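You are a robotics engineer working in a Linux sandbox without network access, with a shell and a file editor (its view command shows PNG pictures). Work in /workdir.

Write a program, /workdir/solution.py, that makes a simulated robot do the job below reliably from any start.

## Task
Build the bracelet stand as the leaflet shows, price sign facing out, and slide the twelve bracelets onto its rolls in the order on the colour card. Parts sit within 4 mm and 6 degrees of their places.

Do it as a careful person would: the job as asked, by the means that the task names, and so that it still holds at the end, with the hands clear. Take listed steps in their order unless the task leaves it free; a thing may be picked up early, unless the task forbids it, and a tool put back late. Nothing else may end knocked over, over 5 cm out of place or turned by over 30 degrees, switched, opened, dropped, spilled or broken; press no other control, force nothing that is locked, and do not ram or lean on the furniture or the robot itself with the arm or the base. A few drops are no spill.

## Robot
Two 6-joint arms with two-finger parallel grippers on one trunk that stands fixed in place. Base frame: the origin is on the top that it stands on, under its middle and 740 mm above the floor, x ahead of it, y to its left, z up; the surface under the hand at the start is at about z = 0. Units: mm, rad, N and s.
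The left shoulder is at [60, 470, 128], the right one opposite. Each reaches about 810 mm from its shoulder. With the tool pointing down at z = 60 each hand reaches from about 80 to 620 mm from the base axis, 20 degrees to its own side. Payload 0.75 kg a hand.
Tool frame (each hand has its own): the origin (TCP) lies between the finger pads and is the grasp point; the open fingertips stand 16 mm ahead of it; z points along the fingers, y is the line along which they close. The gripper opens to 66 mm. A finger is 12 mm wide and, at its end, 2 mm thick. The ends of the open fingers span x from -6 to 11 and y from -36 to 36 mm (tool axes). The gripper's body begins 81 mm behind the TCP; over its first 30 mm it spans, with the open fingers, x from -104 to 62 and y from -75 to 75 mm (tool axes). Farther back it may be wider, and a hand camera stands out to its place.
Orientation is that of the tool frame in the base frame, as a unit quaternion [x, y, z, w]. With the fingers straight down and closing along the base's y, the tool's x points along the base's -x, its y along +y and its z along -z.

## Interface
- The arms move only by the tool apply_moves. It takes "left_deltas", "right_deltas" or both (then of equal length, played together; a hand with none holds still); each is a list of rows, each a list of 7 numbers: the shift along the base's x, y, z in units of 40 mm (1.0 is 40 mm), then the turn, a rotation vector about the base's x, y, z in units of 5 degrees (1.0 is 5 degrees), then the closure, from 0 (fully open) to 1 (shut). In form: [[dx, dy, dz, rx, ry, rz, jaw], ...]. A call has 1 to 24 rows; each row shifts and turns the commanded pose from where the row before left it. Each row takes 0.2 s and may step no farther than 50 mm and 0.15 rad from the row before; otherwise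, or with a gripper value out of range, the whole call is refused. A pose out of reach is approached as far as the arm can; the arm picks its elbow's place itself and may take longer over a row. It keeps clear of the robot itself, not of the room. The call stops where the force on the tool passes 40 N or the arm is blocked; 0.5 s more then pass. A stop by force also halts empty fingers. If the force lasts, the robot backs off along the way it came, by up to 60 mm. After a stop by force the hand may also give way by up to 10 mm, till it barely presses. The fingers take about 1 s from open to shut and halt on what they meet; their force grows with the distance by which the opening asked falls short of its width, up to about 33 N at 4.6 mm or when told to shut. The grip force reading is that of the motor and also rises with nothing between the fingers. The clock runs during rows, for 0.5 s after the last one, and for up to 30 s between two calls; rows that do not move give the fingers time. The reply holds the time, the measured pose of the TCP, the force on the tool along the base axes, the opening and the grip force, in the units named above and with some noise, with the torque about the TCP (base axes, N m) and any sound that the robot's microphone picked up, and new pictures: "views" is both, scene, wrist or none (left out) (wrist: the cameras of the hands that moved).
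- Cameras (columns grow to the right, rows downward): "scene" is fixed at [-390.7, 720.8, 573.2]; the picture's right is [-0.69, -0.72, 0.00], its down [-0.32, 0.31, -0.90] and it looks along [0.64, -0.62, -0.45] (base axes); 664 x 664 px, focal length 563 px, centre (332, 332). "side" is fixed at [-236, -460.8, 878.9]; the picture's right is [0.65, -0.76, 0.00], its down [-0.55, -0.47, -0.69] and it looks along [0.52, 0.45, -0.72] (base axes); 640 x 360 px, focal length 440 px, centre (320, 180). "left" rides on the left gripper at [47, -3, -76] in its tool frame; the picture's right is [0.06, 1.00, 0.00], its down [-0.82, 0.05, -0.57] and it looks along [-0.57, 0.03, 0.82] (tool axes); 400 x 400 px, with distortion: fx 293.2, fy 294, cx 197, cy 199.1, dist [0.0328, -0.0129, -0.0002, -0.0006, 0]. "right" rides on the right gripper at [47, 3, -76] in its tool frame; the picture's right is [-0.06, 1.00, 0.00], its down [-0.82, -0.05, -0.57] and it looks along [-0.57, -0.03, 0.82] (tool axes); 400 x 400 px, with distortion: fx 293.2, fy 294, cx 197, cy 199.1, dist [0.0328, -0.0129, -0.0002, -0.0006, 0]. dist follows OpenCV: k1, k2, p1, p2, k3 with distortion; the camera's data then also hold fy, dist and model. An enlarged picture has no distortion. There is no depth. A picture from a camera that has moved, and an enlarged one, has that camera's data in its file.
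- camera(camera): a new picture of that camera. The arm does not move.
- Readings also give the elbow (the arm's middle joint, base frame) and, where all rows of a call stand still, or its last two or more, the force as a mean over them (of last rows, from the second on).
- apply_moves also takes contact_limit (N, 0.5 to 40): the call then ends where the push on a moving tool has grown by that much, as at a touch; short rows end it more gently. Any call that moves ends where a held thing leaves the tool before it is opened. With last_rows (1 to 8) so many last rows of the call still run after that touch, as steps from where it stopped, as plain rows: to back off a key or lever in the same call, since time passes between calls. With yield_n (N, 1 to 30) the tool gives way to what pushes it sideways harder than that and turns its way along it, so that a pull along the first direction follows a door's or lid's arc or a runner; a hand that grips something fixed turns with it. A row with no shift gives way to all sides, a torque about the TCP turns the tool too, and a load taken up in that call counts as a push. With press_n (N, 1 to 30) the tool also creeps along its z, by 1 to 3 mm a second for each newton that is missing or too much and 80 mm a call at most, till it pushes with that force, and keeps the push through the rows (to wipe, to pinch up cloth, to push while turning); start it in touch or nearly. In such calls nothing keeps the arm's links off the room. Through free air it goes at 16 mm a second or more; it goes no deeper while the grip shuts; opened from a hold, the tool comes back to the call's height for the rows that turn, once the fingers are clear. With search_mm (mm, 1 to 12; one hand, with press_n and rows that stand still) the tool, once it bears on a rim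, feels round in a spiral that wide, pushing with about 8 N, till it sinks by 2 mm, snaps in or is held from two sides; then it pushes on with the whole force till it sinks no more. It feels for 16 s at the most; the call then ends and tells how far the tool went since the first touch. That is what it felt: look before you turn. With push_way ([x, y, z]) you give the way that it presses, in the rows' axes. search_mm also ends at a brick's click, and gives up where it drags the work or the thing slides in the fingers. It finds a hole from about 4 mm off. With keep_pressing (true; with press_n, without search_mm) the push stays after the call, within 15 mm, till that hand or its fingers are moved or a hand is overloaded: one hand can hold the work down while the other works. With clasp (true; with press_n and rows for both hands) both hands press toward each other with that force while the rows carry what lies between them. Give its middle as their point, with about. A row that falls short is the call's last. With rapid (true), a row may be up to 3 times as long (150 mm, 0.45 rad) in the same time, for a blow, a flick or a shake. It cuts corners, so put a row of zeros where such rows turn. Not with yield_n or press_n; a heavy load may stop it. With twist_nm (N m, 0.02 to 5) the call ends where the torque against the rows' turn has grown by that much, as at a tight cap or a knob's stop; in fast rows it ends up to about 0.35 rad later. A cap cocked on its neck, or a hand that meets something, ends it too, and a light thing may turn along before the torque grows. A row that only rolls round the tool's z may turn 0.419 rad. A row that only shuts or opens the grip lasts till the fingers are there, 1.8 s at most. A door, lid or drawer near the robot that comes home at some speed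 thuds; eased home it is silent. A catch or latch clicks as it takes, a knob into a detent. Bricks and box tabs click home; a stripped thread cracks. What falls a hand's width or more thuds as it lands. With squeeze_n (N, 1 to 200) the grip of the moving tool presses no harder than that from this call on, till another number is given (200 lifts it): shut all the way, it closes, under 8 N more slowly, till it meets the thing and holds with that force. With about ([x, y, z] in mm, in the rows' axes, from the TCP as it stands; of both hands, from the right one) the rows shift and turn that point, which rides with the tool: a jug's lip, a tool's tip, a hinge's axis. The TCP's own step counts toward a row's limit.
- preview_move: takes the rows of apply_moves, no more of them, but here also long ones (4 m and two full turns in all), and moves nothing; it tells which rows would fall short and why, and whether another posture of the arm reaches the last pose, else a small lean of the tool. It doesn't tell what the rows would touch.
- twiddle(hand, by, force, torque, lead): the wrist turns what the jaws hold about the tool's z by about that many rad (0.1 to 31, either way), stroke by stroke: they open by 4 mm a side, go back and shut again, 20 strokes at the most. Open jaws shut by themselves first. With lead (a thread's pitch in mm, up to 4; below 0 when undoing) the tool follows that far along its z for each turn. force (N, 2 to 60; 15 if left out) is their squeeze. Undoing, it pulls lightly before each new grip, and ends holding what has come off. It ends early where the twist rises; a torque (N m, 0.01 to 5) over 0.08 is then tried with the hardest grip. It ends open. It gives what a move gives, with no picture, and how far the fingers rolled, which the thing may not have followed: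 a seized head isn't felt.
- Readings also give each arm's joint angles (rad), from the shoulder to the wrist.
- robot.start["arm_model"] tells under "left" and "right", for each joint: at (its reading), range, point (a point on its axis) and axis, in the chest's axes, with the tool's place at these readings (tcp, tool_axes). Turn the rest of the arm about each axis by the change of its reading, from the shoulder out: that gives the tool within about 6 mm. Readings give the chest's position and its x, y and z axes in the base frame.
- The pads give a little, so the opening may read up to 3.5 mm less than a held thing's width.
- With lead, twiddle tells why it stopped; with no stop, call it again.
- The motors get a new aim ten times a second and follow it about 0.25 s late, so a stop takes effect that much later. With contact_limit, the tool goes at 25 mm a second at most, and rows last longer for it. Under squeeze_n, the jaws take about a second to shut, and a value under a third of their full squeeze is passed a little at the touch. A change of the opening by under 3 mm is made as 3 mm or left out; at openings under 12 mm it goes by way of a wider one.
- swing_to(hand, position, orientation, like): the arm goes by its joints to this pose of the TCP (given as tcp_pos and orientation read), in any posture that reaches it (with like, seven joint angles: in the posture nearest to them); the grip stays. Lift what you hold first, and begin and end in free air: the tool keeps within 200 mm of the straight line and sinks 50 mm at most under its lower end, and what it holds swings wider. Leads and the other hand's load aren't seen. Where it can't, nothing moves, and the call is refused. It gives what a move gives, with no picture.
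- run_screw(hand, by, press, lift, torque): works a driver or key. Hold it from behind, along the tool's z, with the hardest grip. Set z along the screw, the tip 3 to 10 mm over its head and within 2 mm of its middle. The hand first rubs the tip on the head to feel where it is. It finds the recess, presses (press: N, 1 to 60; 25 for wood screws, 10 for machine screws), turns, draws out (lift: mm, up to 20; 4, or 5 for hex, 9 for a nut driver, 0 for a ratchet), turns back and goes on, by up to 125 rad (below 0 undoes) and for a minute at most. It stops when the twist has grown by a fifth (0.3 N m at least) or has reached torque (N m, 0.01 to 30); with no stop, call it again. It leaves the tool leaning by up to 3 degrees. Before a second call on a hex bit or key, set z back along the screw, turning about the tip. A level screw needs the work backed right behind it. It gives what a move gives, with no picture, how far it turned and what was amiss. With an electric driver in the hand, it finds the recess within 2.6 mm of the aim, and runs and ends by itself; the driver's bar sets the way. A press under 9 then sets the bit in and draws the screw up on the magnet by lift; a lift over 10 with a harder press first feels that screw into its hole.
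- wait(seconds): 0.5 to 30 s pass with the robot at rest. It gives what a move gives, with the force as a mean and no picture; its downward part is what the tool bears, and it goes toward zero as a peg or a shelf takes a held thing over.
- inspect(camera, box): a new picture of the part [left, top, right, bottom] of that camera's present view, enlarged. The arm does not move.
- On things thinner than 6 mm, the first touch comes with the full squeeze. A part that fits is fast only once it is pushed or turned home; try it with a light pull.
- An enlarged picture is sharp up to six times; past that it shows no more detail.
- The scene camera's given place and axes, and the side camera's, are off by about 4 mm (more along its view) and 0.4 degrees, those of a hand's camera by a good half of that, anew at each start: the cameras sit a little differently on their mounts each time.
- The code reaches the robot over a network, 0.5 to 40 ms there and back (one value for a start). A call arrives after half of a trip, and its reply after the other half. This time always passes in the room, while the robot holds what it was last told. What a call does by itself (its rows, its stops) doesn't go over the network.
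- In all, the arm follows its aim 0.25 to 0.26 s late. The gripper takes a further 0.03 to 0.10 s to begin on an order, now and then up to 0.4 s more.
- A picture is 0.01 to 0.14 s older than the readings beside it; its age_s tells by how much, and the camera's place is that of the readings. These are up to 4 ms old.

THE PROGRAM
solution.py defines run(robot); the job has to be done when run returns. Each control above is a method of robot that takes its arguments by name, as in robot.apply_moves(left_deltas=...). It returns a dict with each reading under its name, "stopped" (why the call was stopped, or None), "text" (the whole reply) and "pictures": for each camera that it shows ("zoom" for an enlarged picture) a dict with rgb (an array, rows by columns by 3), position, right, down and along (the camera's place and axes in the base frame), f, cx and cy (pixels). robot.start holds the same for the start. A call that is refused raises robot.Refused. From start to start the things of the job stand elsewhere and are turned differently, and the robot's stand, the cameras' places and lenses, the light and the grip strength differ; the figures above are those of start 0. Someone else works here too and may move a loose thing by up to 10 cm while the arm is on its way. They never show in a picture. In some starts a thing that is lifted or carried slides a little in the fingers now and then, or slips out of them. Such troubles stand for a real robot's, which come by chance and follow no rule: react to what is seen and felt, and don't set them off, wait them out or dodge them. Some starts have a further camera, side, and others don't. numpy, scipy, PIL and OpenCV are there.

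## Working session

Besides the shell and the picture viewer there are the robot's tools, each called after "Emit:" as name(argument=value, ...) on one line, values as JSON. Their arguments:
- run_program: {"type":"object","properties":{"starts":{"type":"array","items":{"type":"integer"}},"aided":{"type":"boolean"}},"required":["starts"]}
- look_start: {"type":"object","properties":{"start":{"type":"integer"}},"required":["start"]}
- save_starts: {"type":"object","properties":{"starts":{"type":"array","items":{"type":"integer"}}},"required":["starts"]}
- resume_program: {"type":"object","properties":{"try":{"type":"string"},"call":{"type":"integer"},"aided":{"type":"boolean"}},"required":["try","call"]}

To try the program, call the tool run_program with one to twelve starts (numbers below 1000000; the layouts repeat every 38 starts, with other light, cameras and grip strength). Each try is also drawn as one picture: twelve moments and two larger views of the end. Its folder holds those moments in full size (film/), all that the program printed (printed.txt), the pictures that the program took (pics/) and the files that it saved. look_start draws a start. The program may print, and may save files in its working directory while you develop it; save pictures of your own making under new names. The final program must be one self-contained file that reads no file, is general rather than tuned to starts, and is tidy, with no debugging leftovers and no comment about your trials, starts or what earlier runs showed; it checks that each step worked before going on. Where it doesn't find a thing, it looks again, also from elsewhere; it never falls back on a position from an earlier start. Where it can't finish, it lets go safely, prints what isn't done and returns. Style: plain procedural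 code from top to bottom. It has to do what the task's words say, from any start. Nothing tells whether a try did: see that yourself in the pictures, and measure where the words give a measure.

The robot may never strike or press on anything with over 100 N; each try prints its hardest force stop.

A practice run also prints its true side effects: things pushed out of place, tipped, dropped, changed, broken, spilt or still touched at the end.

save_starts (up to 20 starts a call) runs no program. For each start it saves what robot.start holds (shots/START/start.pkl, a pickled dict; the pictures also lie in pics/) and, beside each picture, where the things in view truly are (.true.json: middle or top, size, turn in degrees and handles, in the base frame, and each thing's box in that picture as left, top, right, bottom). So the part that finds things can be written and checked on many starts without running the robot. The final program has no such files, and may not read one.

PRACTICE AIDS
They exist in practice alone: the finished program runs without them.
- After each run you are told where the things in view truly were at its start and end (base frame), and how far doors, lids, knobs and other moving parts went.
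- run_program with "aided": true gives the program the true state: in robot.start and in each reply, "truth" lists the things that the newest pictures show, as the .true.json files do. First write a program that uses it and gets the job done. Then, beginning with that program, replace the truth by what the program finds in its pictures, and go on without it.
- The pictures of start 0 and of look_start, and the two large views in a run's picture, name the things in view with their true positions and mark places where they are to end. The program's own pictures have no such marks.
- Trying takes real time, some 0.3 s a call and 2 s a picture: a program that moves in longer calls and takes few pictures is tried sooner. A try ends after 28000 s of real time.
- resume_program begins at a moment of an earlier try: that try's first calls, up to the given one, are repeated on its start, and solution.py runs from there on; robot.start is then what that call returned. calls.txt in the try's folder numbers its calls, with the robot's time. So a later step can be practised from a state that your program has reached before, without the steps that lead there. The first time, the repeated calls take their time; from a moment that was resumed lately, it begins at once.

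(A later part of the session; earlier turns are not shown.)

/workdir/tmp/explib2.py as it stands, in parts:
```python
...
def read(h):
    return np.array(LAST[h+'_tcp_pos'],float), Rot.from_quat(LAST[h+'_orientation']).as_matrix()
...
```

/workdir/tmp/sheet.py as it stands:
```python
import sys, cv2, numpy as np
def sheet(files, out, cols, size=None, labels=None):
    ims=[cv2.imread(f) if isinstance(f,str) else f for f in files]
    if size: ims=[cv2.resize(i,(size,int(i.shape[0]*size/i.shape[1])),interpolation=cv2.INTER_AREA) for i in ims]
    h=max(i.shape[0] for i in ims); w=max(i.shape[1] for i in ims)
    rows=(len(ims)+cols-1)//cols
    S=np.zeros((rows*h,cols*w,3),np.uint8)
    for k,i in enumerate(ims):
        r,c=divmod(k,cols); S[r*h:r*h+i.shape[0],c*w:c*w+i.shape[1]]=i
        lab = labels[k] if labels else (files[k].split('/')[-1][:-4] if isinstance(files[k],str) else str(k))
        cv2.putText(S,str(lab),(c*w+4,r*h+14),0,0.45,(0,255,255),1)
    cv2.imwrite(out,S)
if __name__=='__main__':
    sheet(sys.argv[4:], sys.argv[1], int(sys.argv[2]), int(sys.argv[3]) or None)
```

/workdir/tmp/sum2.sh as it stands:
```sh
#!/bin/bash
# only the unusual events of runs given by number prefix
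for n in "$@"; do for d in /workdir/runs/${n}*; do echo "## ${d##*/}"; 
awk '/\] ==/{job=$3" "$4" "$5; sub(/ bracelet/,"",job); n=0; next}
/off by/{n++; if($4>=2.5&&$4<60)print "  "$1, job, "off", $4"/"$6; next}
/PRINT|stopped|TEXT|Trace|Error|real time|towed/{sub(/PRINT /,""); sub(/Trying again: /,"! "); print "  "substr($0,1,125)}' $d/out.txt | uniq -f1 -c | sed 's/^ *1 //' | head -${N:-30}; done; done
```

Emit:
run_program(starts=[39,41,44,45,48,50], aided=true)

```text
start 39: the program ran to its end; ended at 1727 s after 772 calls; force stops 0; side effects: none; picture: runs/035_start39/film.png
truly, at the start (base frame, mm): weighted stand base middle [384.0, 30.0, 15.0], turned -89.0 degrees; short oak post middle [521.0, 232.0, 57.0], turned -92.0 degrees; velvet roll middle [377.0, -311.0, 21.0], turned -95.0 degrees; studded bracelet middle [417.0, 399.0, 10.0], turned 58.0 degrees; studded bracelet middle [549.0, 119.0, 10.0], turned -60.0 degrees; studded bracelet middle [180.0, -28.0, 10.0], turned -18.0 degrees; studded bracelet middle [378.0, -113.0, 10.0], turned 8.0 degrees; studded bracelet middle [168.0, -184.0, 10.0], turned -128.0 degrees; studded bracelet middle [590.0, -29.0, 10.0], turned -44.0 degrees; tall oak post middle [523.0, 296.0, 95.0], turned -92.0 degrees; velvet roll middle [478.0, -222.0, 21.0], turned 89.0 degrees; studded bracelet middle [99.0, 287.0, 10.0], turned 47.0 degrees; studded bracelet middle [197.0, 313.0, 10.0], turned -144.0 degrees; studded bracelet middle [165.0, 148.0, 10.0], turned -95.0 degrees; studded bracelet middle [290.0, -325.0, 32.0], turned -90.0 degrees; studded bracelet middle [125.0, -301.0, 10.0], turned -146.0 degrees
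truly, at the end (base frame, mm): weighted stand base middle [384.0, 30.0, 15.0], turned -89.0 degrees; short oak post middle [349.0, 30.0, 61.0], turned -179.0 degrees; velvet roll middle [348.0, 30.0, 116.0], turned -89.0 degrees; studded bracelet middle [347.0, 100.0, 109.0], turned 91.0 degrees; studded bracelet middle [347.0, 80.0, 109.0], turned 91.0 degrees; studded bracelet middle [348.0, 56.0, 109.0], turned 91.0 degrees; studded bracelet middle [349.0, 1.0, 109.0], turned -89.0 degrees; studded bracelet middle [349.0, -20.0, 109.0], turned -89.0 degrees; studded bracelet middle [350.0, -42.0, 109.0], turned -89.0 degrees; tall oak post middle [448.0, 31.0, 99.0], turned -89.0 degrees; velvet roll middle [448.0, 31.0, 191.0], turned 91.0 degrees; studded bracelet middle [447.0, 104.0, 184.0], turned -89.0 degrees; studded bracelet middle [448.0, 81.0, 184.0], turned 91.0 degrees; studded bracelet middle [448.0, 60.0, 184.0], turned 91.0 degrees; studded bracelet middle [449.0, 4.0, 184.0], turned -90.0 degrees; studded bracelet middle [449.0, -18.0, 184.0], turned -90.0 degrees

start 41: the program ran to its end; ended at 1508 s after 651 calls; force stops 1, the hardest at 40 N; side effects: none; picture: runs/035_start41/film.png
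truly, at the start (base frame, mm): weighted stand base middle [395.0, 100.0, 15.0], turned -90.0 degrees; short oak post middle [523.0, 347.0, 57.0], turned -101.0 degrees; velvet roll middle [394.0, -233.0, 21.0], turned -90.0 degrees; studded bracelet middle [535.0, 230.0, 10.0], turned -26.0 degrees; studded bracelet middle [182.0, 366.0, 10.0], turned -25.0 degrees; studded bracelet middle [384.0, 475.0, 10.0], turned 30.0 degrees; studded bracelet middle [336.0, -10.0, 10.0], turned 178.0 degrees; studded bracelet middle [315.0, -282.0, 10.0], turned 81.0 degrees; studded bracelet middle [95.0, -113.0, 10.0], turned -16.0 degrees; tall oak post middle [536.0, 410.0, 95.0], turned -101.0 degrees; velvet roll middle [472.0, -171.0, 21.0], turned -91.0 degrees; studded bracelet middle [169.0, 224.0, 10.0], turned 16.0 degrees; studded bracelet middle [426.0, 268.0, 10.0], turned 173.0 degrees; studded bracelet middle [299.0, 543.0, 10.0], turned 168.0 degrees; studded bracelet middle [141.0, -285.0, 10.0], turned -125.0 degrees; studded bracelet middle [194.0, 26.0, 10.0], turned -7.0 degrees
truly, at the end (base frame, mm): weighted stand base middle [397.0, 95.0, 15.0], turned -93.0 degrees; short oak post middle [362.0, 97.0, 61.0], turned 87.0 degrees; velvet roll middle [362.0, 97.0, 116.0], turned -92.0 degrees; studded bracelet middle [695.0, 87.0, 10.0], turned -100.0 degrees; studded bracelet middle [364.0, 148.0, 109.0], turned 89.0 degrees; studded bracelet middle [363.0, 125.0, 109.0], turned 88.0 degrees; studded bracelet middle [360.0, 68.0, 109.0], turned -92.0 degrees; studded bracelet middle [359.0, 47.0, 109.0], turned -93.0 degrees; studded bracelet middle [359.0, 26.0, 109.0], turned -92.0 degrees; tall oak post middle [462.0, 92.0, 99.0], turned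 87.0 degrees; velvet roll middle [462.0, 92.0, 191.0], turned -92.0 degrees; studded bracelet middle [169.0, 224.0, 10.0], turned 16.0 degrees; studded bracelet middle [403.0, 233.0, 10.0], turned 104.0 degrees; studded bracelet middle [318.0, 467.0, 17.0], turned 76.0 degrees; studded bracelet middle [141.0, -285.0, 10.0], turned -125.0 degrees; studded bracelet middle [365.0, 169.0, 109.0], turned 88.0 degrees

start 44: the program ran to its end; ended at 1260 s after 468 calls; force stops 0; side effects: none; picture: runs/035_start44/film.png
truly, at the start (base frame, mm): weighted stand base middle [395.0, 0.0, 15.0], turned -90.0 degrees; short oak post middle [474.0, 131.0, 57.0], turned -81.0 degrees; velvet roll middle [385.0, -204.0, 21.0], turned -92.0 degrees; studded bracelet middle [367.0, 455.0, 10.0], turned -97.0 degrees; studded bracelet middle [305.0, 120.0, 10.0], turned 44.0 degrees; studded bracelet middle [176.0, 361.0, 10.0], turned -137.0 degrees; studded bracelet middle [293.0, -237.0, 32.0], turned -90.0 degrees; studded bracelet middle [133.0, -292.0, 10.0], turned -110.0 degrees; studded bracelet middle [293.0, -207.0, 32.0], turned -90.0 degrees; tall oak post middle [464.0, 195.0, 95.0], turned -81.0 degrees; velvet roll middle [456.0, -267.0, 21.0], turned 84.0 degrees; studded bracelet middle [599.0, 330.0, 10.0], turned 110.0 degrees; studded bracelet middle [490.0, 337.0, 10.0], turned -53.0 degrees; studded bracelet middle [194.0, 189.0, 10.0], turned 136.0 degrees; studded bracelet middle [317.0, -437.0, 10.0], turned -19.0 degrees; studded bracelet middle [216.0, -259.0, 10.0], turned -156.0 degrees
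truly, at the end (base frame, mm): weighted stand base middle [395.0, 0.0, 15.0], turned -90.0 degrees; short oak post middle [360.0, 0.0, 61.0], turned 180.0 degrees; velvet roll middle [360.0, 0.0, 116.0], turned -87.0 degrees; studded bracelet middle [357.0, 71.0, 109.0], turned 93.0 degrees; studded bracelet middle [358.0, 51.0, 109.0], turned 93.0 degrees; studded bracelet middle [359.0, 27.0, 109.0], turned 93.0 degrees; studded bracelet middle [361.0, -26.0, 109.0], turned -87.0 degrees; studded bracelet middle [362.0, -54.0, 109.0], turned -88.0 degrees; studded bracelet middle [363.0, -74.0, 109.0], turned -89.0 degrees; tall oak post middle [255.0, -55.0, 32.0], turned 117.0 degrees; velvet roll middle [456.0, -267.0, 21.0], turned 84.0 degrees; studded bracelet middle [599.0, 330.0, 10.0], turned 110.0 degrees; studded bracelet middle [492.0, 339.0, 10.0], turned 37.0 degrees; studded bracelet middle [194.0, 189.0, 10.0], turned 136.0 degrees; studded bracelet middle [317.0, -437.0, 10.0], turned -19.0 degrees; studded bracelet middle [216.0, -259.0, 10.0], turned -156.0 degrees

start 45: the program ran to its end; ended at 1675 s after 737 calls; force stops 0; side effects: none; picture: runs/035_start45/film.png
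truly, at the start (base frame, mm): weighted stand base middle [371.0, -71.0, 15.0], turned -93.0 degrees; short oak post middle [531.0, 85.0, 57.0], turned -65.0 degrees; velvet roll middle [395.0, -350.0, 21.0], turned -90.0 degrees; studded bracelet middle [399.0, 224.0, 10.0], turned -168.0 degrees; studded bracelet middle [134.0, 119.0, 10.0], turned -63.0 degrees; studded bracelet middle [385.0, 142.0, 10.0], turned 44.0 degrees; studded bracelet middle [460.0, -261.0, 10.0], turned -1.0 degrees; studded bracelet middle [345.0, -505.0, 10.0], turned -179.0 degrees; studded bracelet middle [72.0, -329.0, 10.0], turned -78.0 degrees; tall oak post middle [503.0, 142.0, 95.0], turned -65.0 degrees; velvet roll middle [457.0, -416.0, 21.0], turned 92.0 degrees; studded bracelet middle [170.0, 305.0, 10.0], turned -169.0 degrees; studded bracelet middle [424.0, 60.0, 10.0], turned -113.0 degrees; studded bracelet middle [556.0, -35.0, 10.0], turned 83.0 degrees; studded bracelet middle [250.0, -551.0, 10.0], turned 164.0 degrees; studded bracelet middle [101.0, -187.0, 10.0], turned -60.0 degrees
truly, at the end (base frame, mm): weighted stand base middle [371.0, -71.0, 15.0], turned -93.0 degrees; short oak post middle [336.0, -68.0, 61.0], turned 176.0 degrees; velvet roll middle [437.0, -74.0, 191.0], turned 87.0 degrees; studded bracelet middle [341.0, 3.0, 109.0], turned 86.0 degrees; studded bracelet middle [432.0, -145.0, 184.0], turned -93.0 degrees; studded bracelet middle [338.0, -42.0, 109.0], turned 86.0 degrees; studded bracelet middle [335.0, -96.0, 109.0], turned -94.0 degrees; studded bracelet middle [333.0, -117.0, 109.0], turned -94.0 degrees; studded bracelet middle [332.0, -140.0, 109.0], turned -93.0 degrees; tall oak post middle [436.0, -75.0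, 99.0], turned 177.0 degrees; velvet roll middle [337.0, -69.0, 116.0], turned 86.0 degrees; studded bracelet middle [441.0, -1.0, 184.0], turned 87.0 degrees; studded bracelet middle [439.0, -25.0, 184.0], turned 87.0 degrees; studded bracelet middle [438.0, -47.0, 184.0], turned 87.0 degrees; studded bracelet middle [435.0, -101.0, 184.0], turned -93.0 degrees; studded bracelet middle [434.0, -123.0, 184.0], turned -93.0 degrees

start 48: the program ran to its end; ended at 741 s after 302 calls; force stops 0; side effects: none; picture: runs/035_start48/film.png
truly, at the start (base frame, mm): weighted stand base middle [335.0, 52.0, 15.0], turned -96.0 degrees; short oak post middle [473.0, 286.0, 57.0], turned -115.0 degrees; velvet roll middle [357.0, -140.0, 21.0], turned 92.0 degrees; studded bracelet middle [335.0, 455.0, 10.0], turned 137.0 degrees; studded bracelet middle [381.0, 178.0, 10.0], turned -112.0 degrees; studded bracelet middle [381.0, 373.0, 10.0], turned -177.0 degrees; studded bracelet middle [292.0, -387.0, 10.0], turned 84.0 degrees; studded bracelet middle [347.0, -283.0, 10.0], turned 170.0 degrees; studded bracelet middle [72.0, -161.0, 10.0], turned 107.0 degrees; tall oak post middle [500.0, 344.0, 95.0], turned -115.0 degrees; velvet roll middle [453.0, -228.0, 21.0], turned -92.0 degrees; studded bracelet middle [309.0, 192.0, 10.0], turned 59.0 degrees; studded bracelet middle [532.0, 98.0, 10.0], turned -17.0 degrees; studded bracelet middle [466.0, 191.0, 10.0], turned 78.0 degrees; studded bracelet middle [435.0, -87.0, 10.0], turned 93.0 degrees; studded bracelet middle [126.0, -68.0, 10.0], turned -132.0 degrees
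truly, at the end (base frame, mm): weighted stand base middle [335.0, 52.0, 15.0], turned -96.0 degrees; short oak post middle [102.0, 2.0, 11.0], turned -58.0 degrees; velvet roll middle [357.0, -140.0, 21.0], turned 92.0 degrees; studded bracelet middle [335.0, 455.0, 10.0], turned 137.0 degrees; studded bracelet middle [375.0, 160.0, 10.0], turned -135.0 degrees; studded bracelet middle [381.0, 373.0, 10.0], turned -177.0 degrees; studded bracelet middle [292.0, -387.0, 10.0], turned 84.0 degrees; studded bracelet middle [347.0, -283.0, 10.0], turned 170.0 degrees; studded bracelet middle [72.0, -161.0, 10.0], turned 107.0 degrees; tall oak post middle [500.0, 344.0, 95.0], turned -115.0 degrees; velvet roll middle [453.0, -228.0, 21.0], turned -92.0 degrees; studded bracelet middle [307.0, 191.0, 10.0], turned -169.0 degrees; studded bracelet middle [532.0, 98.0, 10.0], turned -17.0 degrees; studded bracelet middle [466.0, 191.0, 10.0], turned 78.0 degrees; studded bracelet middle [435.0, -87.0, 10.0], turned 93.0 degrees; studded bracelet middle [128.0, -74.0, 10.0], turned 81.0 degrees

start 50: the program ran to its end; ended at 404 s after 135 calls; force stops 0; side effects: none; picture: runs/035_start50/film.png
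truly, at the start (base frame, mm): weighted stand base middle [425.0, 16.0, 15.0], turned -93.0 degrees; short oak post middle [485.0, 147.0, 57.0], turned -60.0 degrees; velvet roll middle [404.0, -220.0, 21.0], turned -88.0 degrees; studded bracelet middle [198.0, 378.0, 10.0], turned -121.0 degrees; studded bracelet middle [176.0, 56.0, 10.0], turned -84.0 degrees; studded bracelet middle [524.0, 391.0, 10.0], turned 0.0 degrees; studded bracelet middle [129.0, -178.0, 10.0], turned -99.0 degrees; studded bracelet middle [130.0, -65.0, 10.0], turned 143.0 degrees; studded bracelet middle [349.0, -298.0, 28.0], turned 179.0 degrees; tall oak post middle [453.0, 202.0, 95.0], turned -60.0 degrees; velvet roll middle [481.0, -249.0, 21.0], turned -90.0 degrees; studded bracelet middle [395.0, 360.0, 10.0], turned 68.0 degrees; studded bracelet middle [151.0, 238.0, 10.0], turned -89.0 degrees; studded bracelet middle [298.0, 460.0, 10.0], turned 87.0 degrees; studded bracelet middle [197.0, -366.0, 10.0], turned 39.0 degrees; studded bracelet middle [290.0, -175.0, 32.0], turned -90.0 degrees
truly, at the end (base frame, mm): weighted stand base middle [425.0, 16.0, 15.0], turned -93.0 degrees; short oak post middle [529.0, 170.0, 11.0], turned 42.0 degrees; velvet roll middle [404.0, -220.0, 21.0], turned -88.0 degrees; studded bracelet middle [198.0, 378.0, 10.0], turned -121.0 degrees; studded bracelet middle [176.0, 56.0, 10.0], turned -84.0 degrees; studded bracelet middle [524.0, 391.0, 10.0], turned 0.0 degrees; studded bracelet middle [129.0, -178.0, 10.0], turned -99.0 degrees; studded bracelet middle [130.0, -65.0, 10.0], turned 143.0 degrees; studded bracelet middle [349.0, -298.0, 28.0], turned 179.0 degrees; tall oak post middle [453.0, 202.0, 95.0], turned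 -60.0 degrees; velvet roll middle [481.0, -249.0, 21.0], turned -90.0 degrees; studded bracelet middle [395.0, 360.0, 10.0], turned 68.0 degrees; studded bracelet middle [151.0, 238.0, 10.0], turned -89.0 degrees; studded bracelet middle [298.0, 460.0, 10.0], turned 87.0 degrees; studded bracelet middle [197.0, -366.0, 10.0], turned 39.0 degrees; studded bracelet middle [290.0, -175.0, 32.0], turned -90.0 degrees
```

```bash
cd /workdir; N=36 tmp/sum2.sh 035 | grep -v "has slipped\|stopped on its way" | cut -c1-110
```

```text
## 035_start39
  [61] Moving the orange bracelet to a handier spot.
  [82] Moving the purple bracelet to a handier spot.
  [286] DROP green bracelet [ 181. -189.   54.]
  [290] Looking for the green bracelet
  [456] DROP roll [ 486. -220.  116.]
  [460] Looking for the roll
  [647] DROP red bracelet [367. 289. 262.]
  [651] Looking for the red bracelet
  [770] The stand is built.
  [772] real time 853 cpu 109
## 035_start41
  [61] Moving the red bracelet to a handier spot.
  [77] Moving the orange bracelet to a handier spot.
  [105] ! the short post is not where it was
  [256] DROP orange bracelet [188. 362.  69.]
  [260] Looking for the orange bracelet
  [313] DROP green bracelet [ 297. -241.   53.]
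  [317] Looking for the green bracelet
  [324] ! the green bracelet is not where it was
  [328] Moving the green bracelet to a handier spot.
  [331] ! the green bracelet is not where it was
  [358] stopped: stopped in row 8 (right hand): the force on the tool passed its limit at 40 N (the readings a
  [358] ! the right hand was stopped
  [467] DROP tall post [535. 410. 165.]
  [507] ! the tall post does not go in
  [588] DROP green bracelet [318. 494. 100.]
  [592] Looking for the green bracelet
      2   [602] ! the green bracelet is not where it was
  [608] Looking for the green bracelet
  [612] ! the green bracelet is not where it was
  [614] Looking for the green bracelet
      2   [621] ! the green bracelet is not where it was
  [627] Looking for the green bracelet
  [631] ! the green bracelet is not where it was
  [633] Looking for the green bracelet
  [637] ! the green bracelet is not where it was
  [639] Looking for the green bracelet
  [646] ! the green bracelet is not where it was
  [648] Stopped: the green bracelet could not be fitted. Not done: green bracelet, yellow bracelet, purple bra
  [651] real time 821 cpu 130
## 035_start44
  [146] DROP yellow bracelet [253. 391. 104.]
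  [150] Looking for the yellow bracelet
  [371] DROP tall post [472. 146. 153.]
  [375] Looking for the tall post
  [383] ! the tall post is not where it was
  [385] Looking for the tall post
  [389] ! the tall post is not where it was
  [391] Looking for the tall post
  [396] ! the tall post is not where it was
  [398] Looking for the tall post
  [403] Moving the tall post to a handier spot.
  [429] ! the tall post is not where it was
  [431] Looking for the tall post
  [435] Moving the tall post to a handier spot.
  [435] ! the tall post is out of reach
  [439] Moving the tall post to a handier spot.
  [439] ! the tall post is out of reach
  [443] Moving the tall post to a handier spot.
  [443] ! the tall post is out of reach
  [447] Moving the tall post to a handier spot.
  [447] ! the tall post is out of reach
  [451] Moving the tall post to a handier spot.
  [451] ! the tall post is out of reach
  [455] Moving the tall post to a handier spot.
  [455] ! the tall post is out of reach
  [459] Moving the tall post to a handier spot.
  [459] ! the tall post is out of reach
  [463] Moving the tall post to a handier spot.
  [463] ! the tall post is out of reach
  [465] Stopped: the tall post could not be fitted. Not done: tall post, roll, green bracelet, yellow bracelet
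  [468] real time 833 cpu 327
## 035_start45
  [62] Moving the green bracelet to a handier spot.
  [110] ! the short post does not go in
  [231] DROP red bracelet [ 439. -262.   98.]
  [235] Looking for the red bracelet
  [735] The stand is built.
  [737] real time 877 cpu 112
## 035_start48
  [73] DROP short post [459. 258. 107.]
  [77] Looking for the short post
  [81] Moving the short post to a handier spot.
      2   [124] ! the short post does not go in
  [143] Moving the short post to a handier spot.
      3   [175] ! the short post does not go in
  [212] Moving the short post to a handier spot.
  [224] ! the short post is not where it was
      3   [250] ! the short post does not go in
  [290] Stopped: the short post could not be fitted. Not done: short post, roll, yellow bracelet, red bracelet
  [302] real time 437 cpu 63
## 035_start50
  [69] DROP short post [482. 143. 103.]
  [73] Looking for the short post
  [79] ! the short post is not where it was
  [81] Looking for the short post
  [85] Moving the short post to a handier spot.
  [85] ! the short post is out of reach
  [89] ! the short post is not where it was
  [91] Looking for the short post
  [99] ! the short post is not where it was
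  [101] Looking for the short post
  [105] Moving the short post to a handier spot.
  [105] ! the short post is out of reach
  [109] Moving the short post to a handier spot.
  [109] ! the short post is out of reach
  [113] Moving the short post to a handier spot.
  [113] ! the short post is out of reach
  [117] Moving the short post to a handier spot.
  [117] ! the short post is out of reach
  [121] Moving the short post to a handier spot.
  [121] ! the short post is out of reach
  [125] Moving the short post to a handier spot.
  [125] ! the short post is out of reach
  [129] Moving the short post to a handier spot.
  [129] ! the short post is out of reach
  [131] Stopped: the short post could not be fitted. Not done: short post, roll, yellow bracelet, red bracelet
  [135] real time 377 cpu 189
```

```bash
cd /workdir; v(){ grep "view" runs/035_start$1/out.txt | awk -v n=$2 '{gsub(/[\[\]]/,"",$1); if($1>=n){printf "runs/035_start'$1'/v%03d_%s.jpg ", $3, $4; c++; if(c>='$3')exit}}'; }; python3 tmp/sheet.py tmp/o.png 5 320 $(v 41 317 5) $(v 41 592 3) $(v 44 375 2) $(v 44 398 1) $(v 44 429 2) $(v 50 73 2) $(v 48 77 2) $(v 48 112 3)
```

```text
(no output)
```

View /workdir/tmp/o.png

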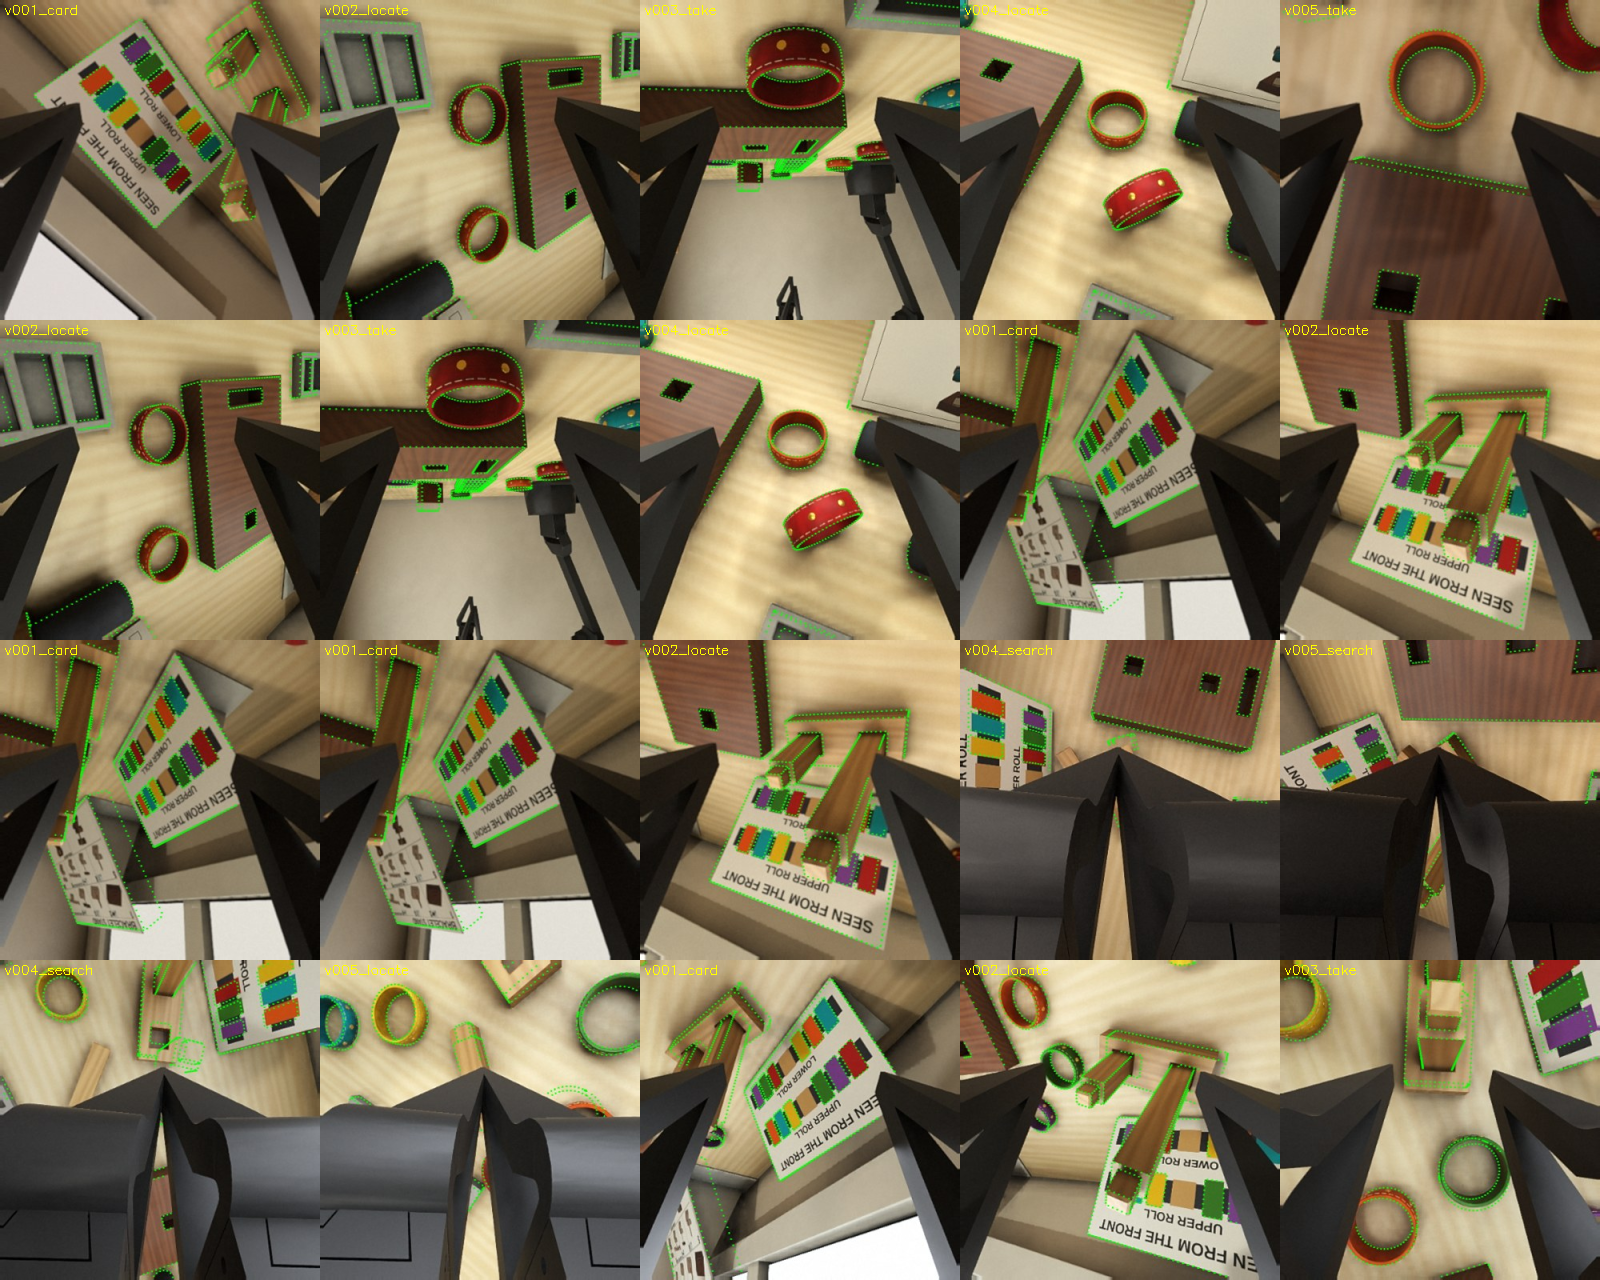

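```bash
cd /workdir; cat > tmp/views.py <<'E'
"""views.py cols size run:call:count ..."""
import sys,re,glob,cv2,numpy as np
cols,size=int(sys.argv[1]),int(sys.argv[2]); tiles=[]
for a in sys.argv[3:]:
    run,call,count=a.split(':'); d=glob.glob('/workdir/runs/*%s'%run.replace('_','_start'))[0]
    vs=[(int(m[1]),int(m[2])) for m in re.finditer(r'\[(\d+)\]\s+view (\d+)',open(d+'/out.txt').read()) if int(m[1])>=int(call)][:int(count)]
    for c,v in vs:
        f=glob.glob(d+'/v%03d_*'%v)[0]; im=cv2.resize(cv2.imread(f),(size,size),interpolation=cv2.INTER_AREA)
        cv2.putText(im,'%s %d %s'%(run,c,f.split('/')[-1][5:-4]),(3,14),0,.5,(0,255,255),1); tiles.append(im)
while len(tiles)%cols: tiles.append(tiles[0]*0)
cv2.imwrite('/workdir/tmp/o.png',np.vstack([np.hstack(tiles[i:i+cols]) for i in range(0,len(tiles),cols)]))
E
python3 tmp/views.py 5 300 035_41:317:7 035_41:592:3 035_44:375:2 035_44:400:3 035_44:429:2 035_48:85:3
```

```text
(no output)
```

View /workdir/tmp/o.png

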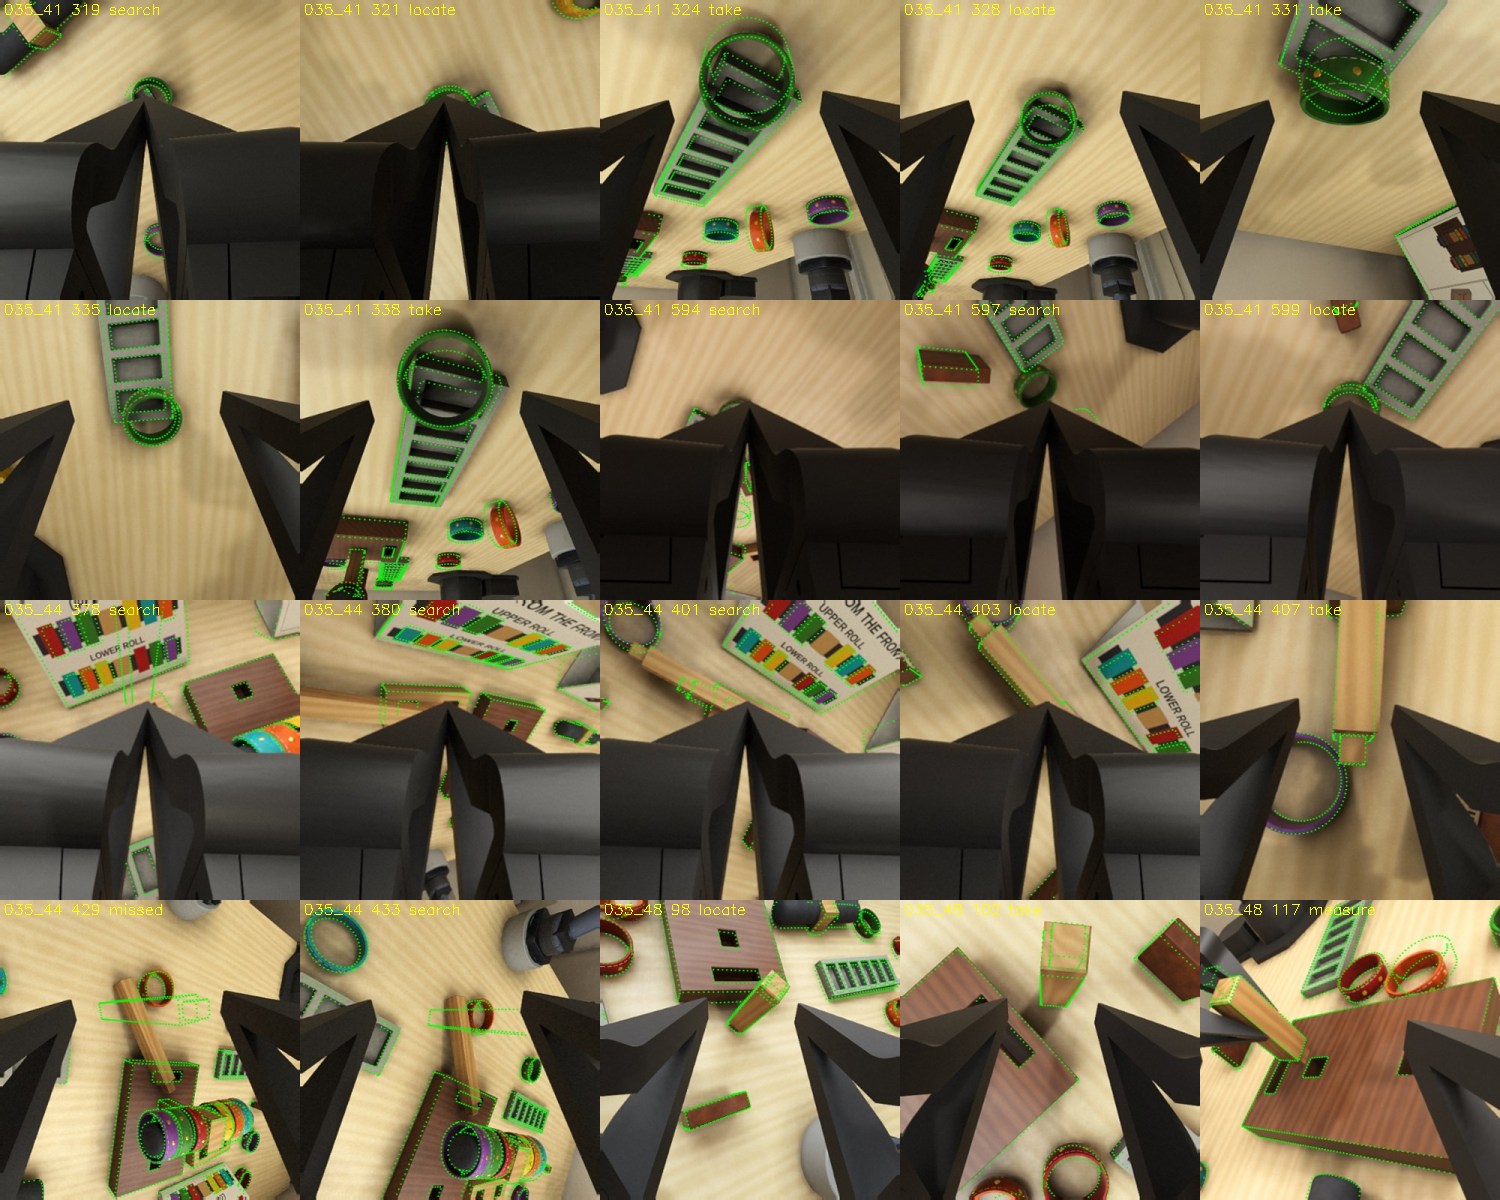

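```bash
cd /workdir; awk '{c=$1; gsub(/[\[\]]/,"",c); if(c+0>=338&&c+0<=372)print}' runs/035_start41/out.txt | cut -c1-150; python3 tmp/views.py 4 380 035_41:343:4; grep "^ *35[5-9]" runs/035_start41/calls.txt | cut -c1-160
```

```text
[338]    refit green bracelet [ 0.54  0.81 10.23  0.31  0.23 -0.01] share 0.65 paint 0.61 doubt 0.41
[338]    view 56 take
[341]    at grasp [-0.19  0.33 -0.49] dislike 0.2222222222222222
[342]    gripped 55.2 12.4
[348]    camera [-1.11 -1.4   0.55 -0.22 -0.11 -0.13] share 0.99 doubt 0.35 1
[353]    camera [ 1.7   0.18  2.04 -0.36 -0.15  0.2 ] share 0.95 doubt 0.28 1
[353]    refit roll [-1.08  0.95  0.45 -1.04  0.04  0.23] share 0.85 paint 0.84 doubt 0.12
[356]    votes [ 0.   -0.35 -0.35 -0.29]
[356]    view 57 measure
[356]    view 58 measure
[356]    skew 0.4977145879334598
[357]    camera [-2.11 -0.04  0.24  0.07 -0.28 -0.51] share 0.84 doubt 0.35 5
[357]    refit green bracelet [ -0.27  -0.45   0.89 -22.41  -0.42  -8.36] share 0.99 paint 0.97 doubt 0.13
[357]    view 59 bracelet
[358] stopped: stopped in row 8 (right hand): the force on the tool passed its limit at 40 N (the readings are from after the stop); the commanded pos
[358] PRINT Trying again: the right hand was stopped
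[363]    camera [-0.2  -1.57  2.07 -0.11 -0.4   0.14] share 0.93 doubt 0.31 1
[367]    camera [ 1.42 -0.8   2.66  0.12 -0.17  0.08] share 0.97 doubt 0.32 1
[367]    refit roll [ 0.32  0.94  0.27 -0.26 -0.92 -0.57] share 0.84 paint 0.90 doubt 0.14
[370]    votes [ 0.   -0.35  0.    0.  ]
[370]    view 60 measure
[370]    view 61 measure
[370]    skew -0.07087474692531995
[371]    camera [-2.55  1.7  -0.16 -0.2   0.04  0.04] share 0.76 doubt 0.34 5
[371]    refit green bracelet [-0.03  0.14 -0.02  0.11  0.01 -0.83] share 1.00 paint 0.98 doubt 0.13
[371]    view 62 bracelet
355 826.6 s apply_moves
356 828.9 s apply_moves
357 829.1 s camera
358 831.6 s apply_moves
359 832.9 s apply_moves
```

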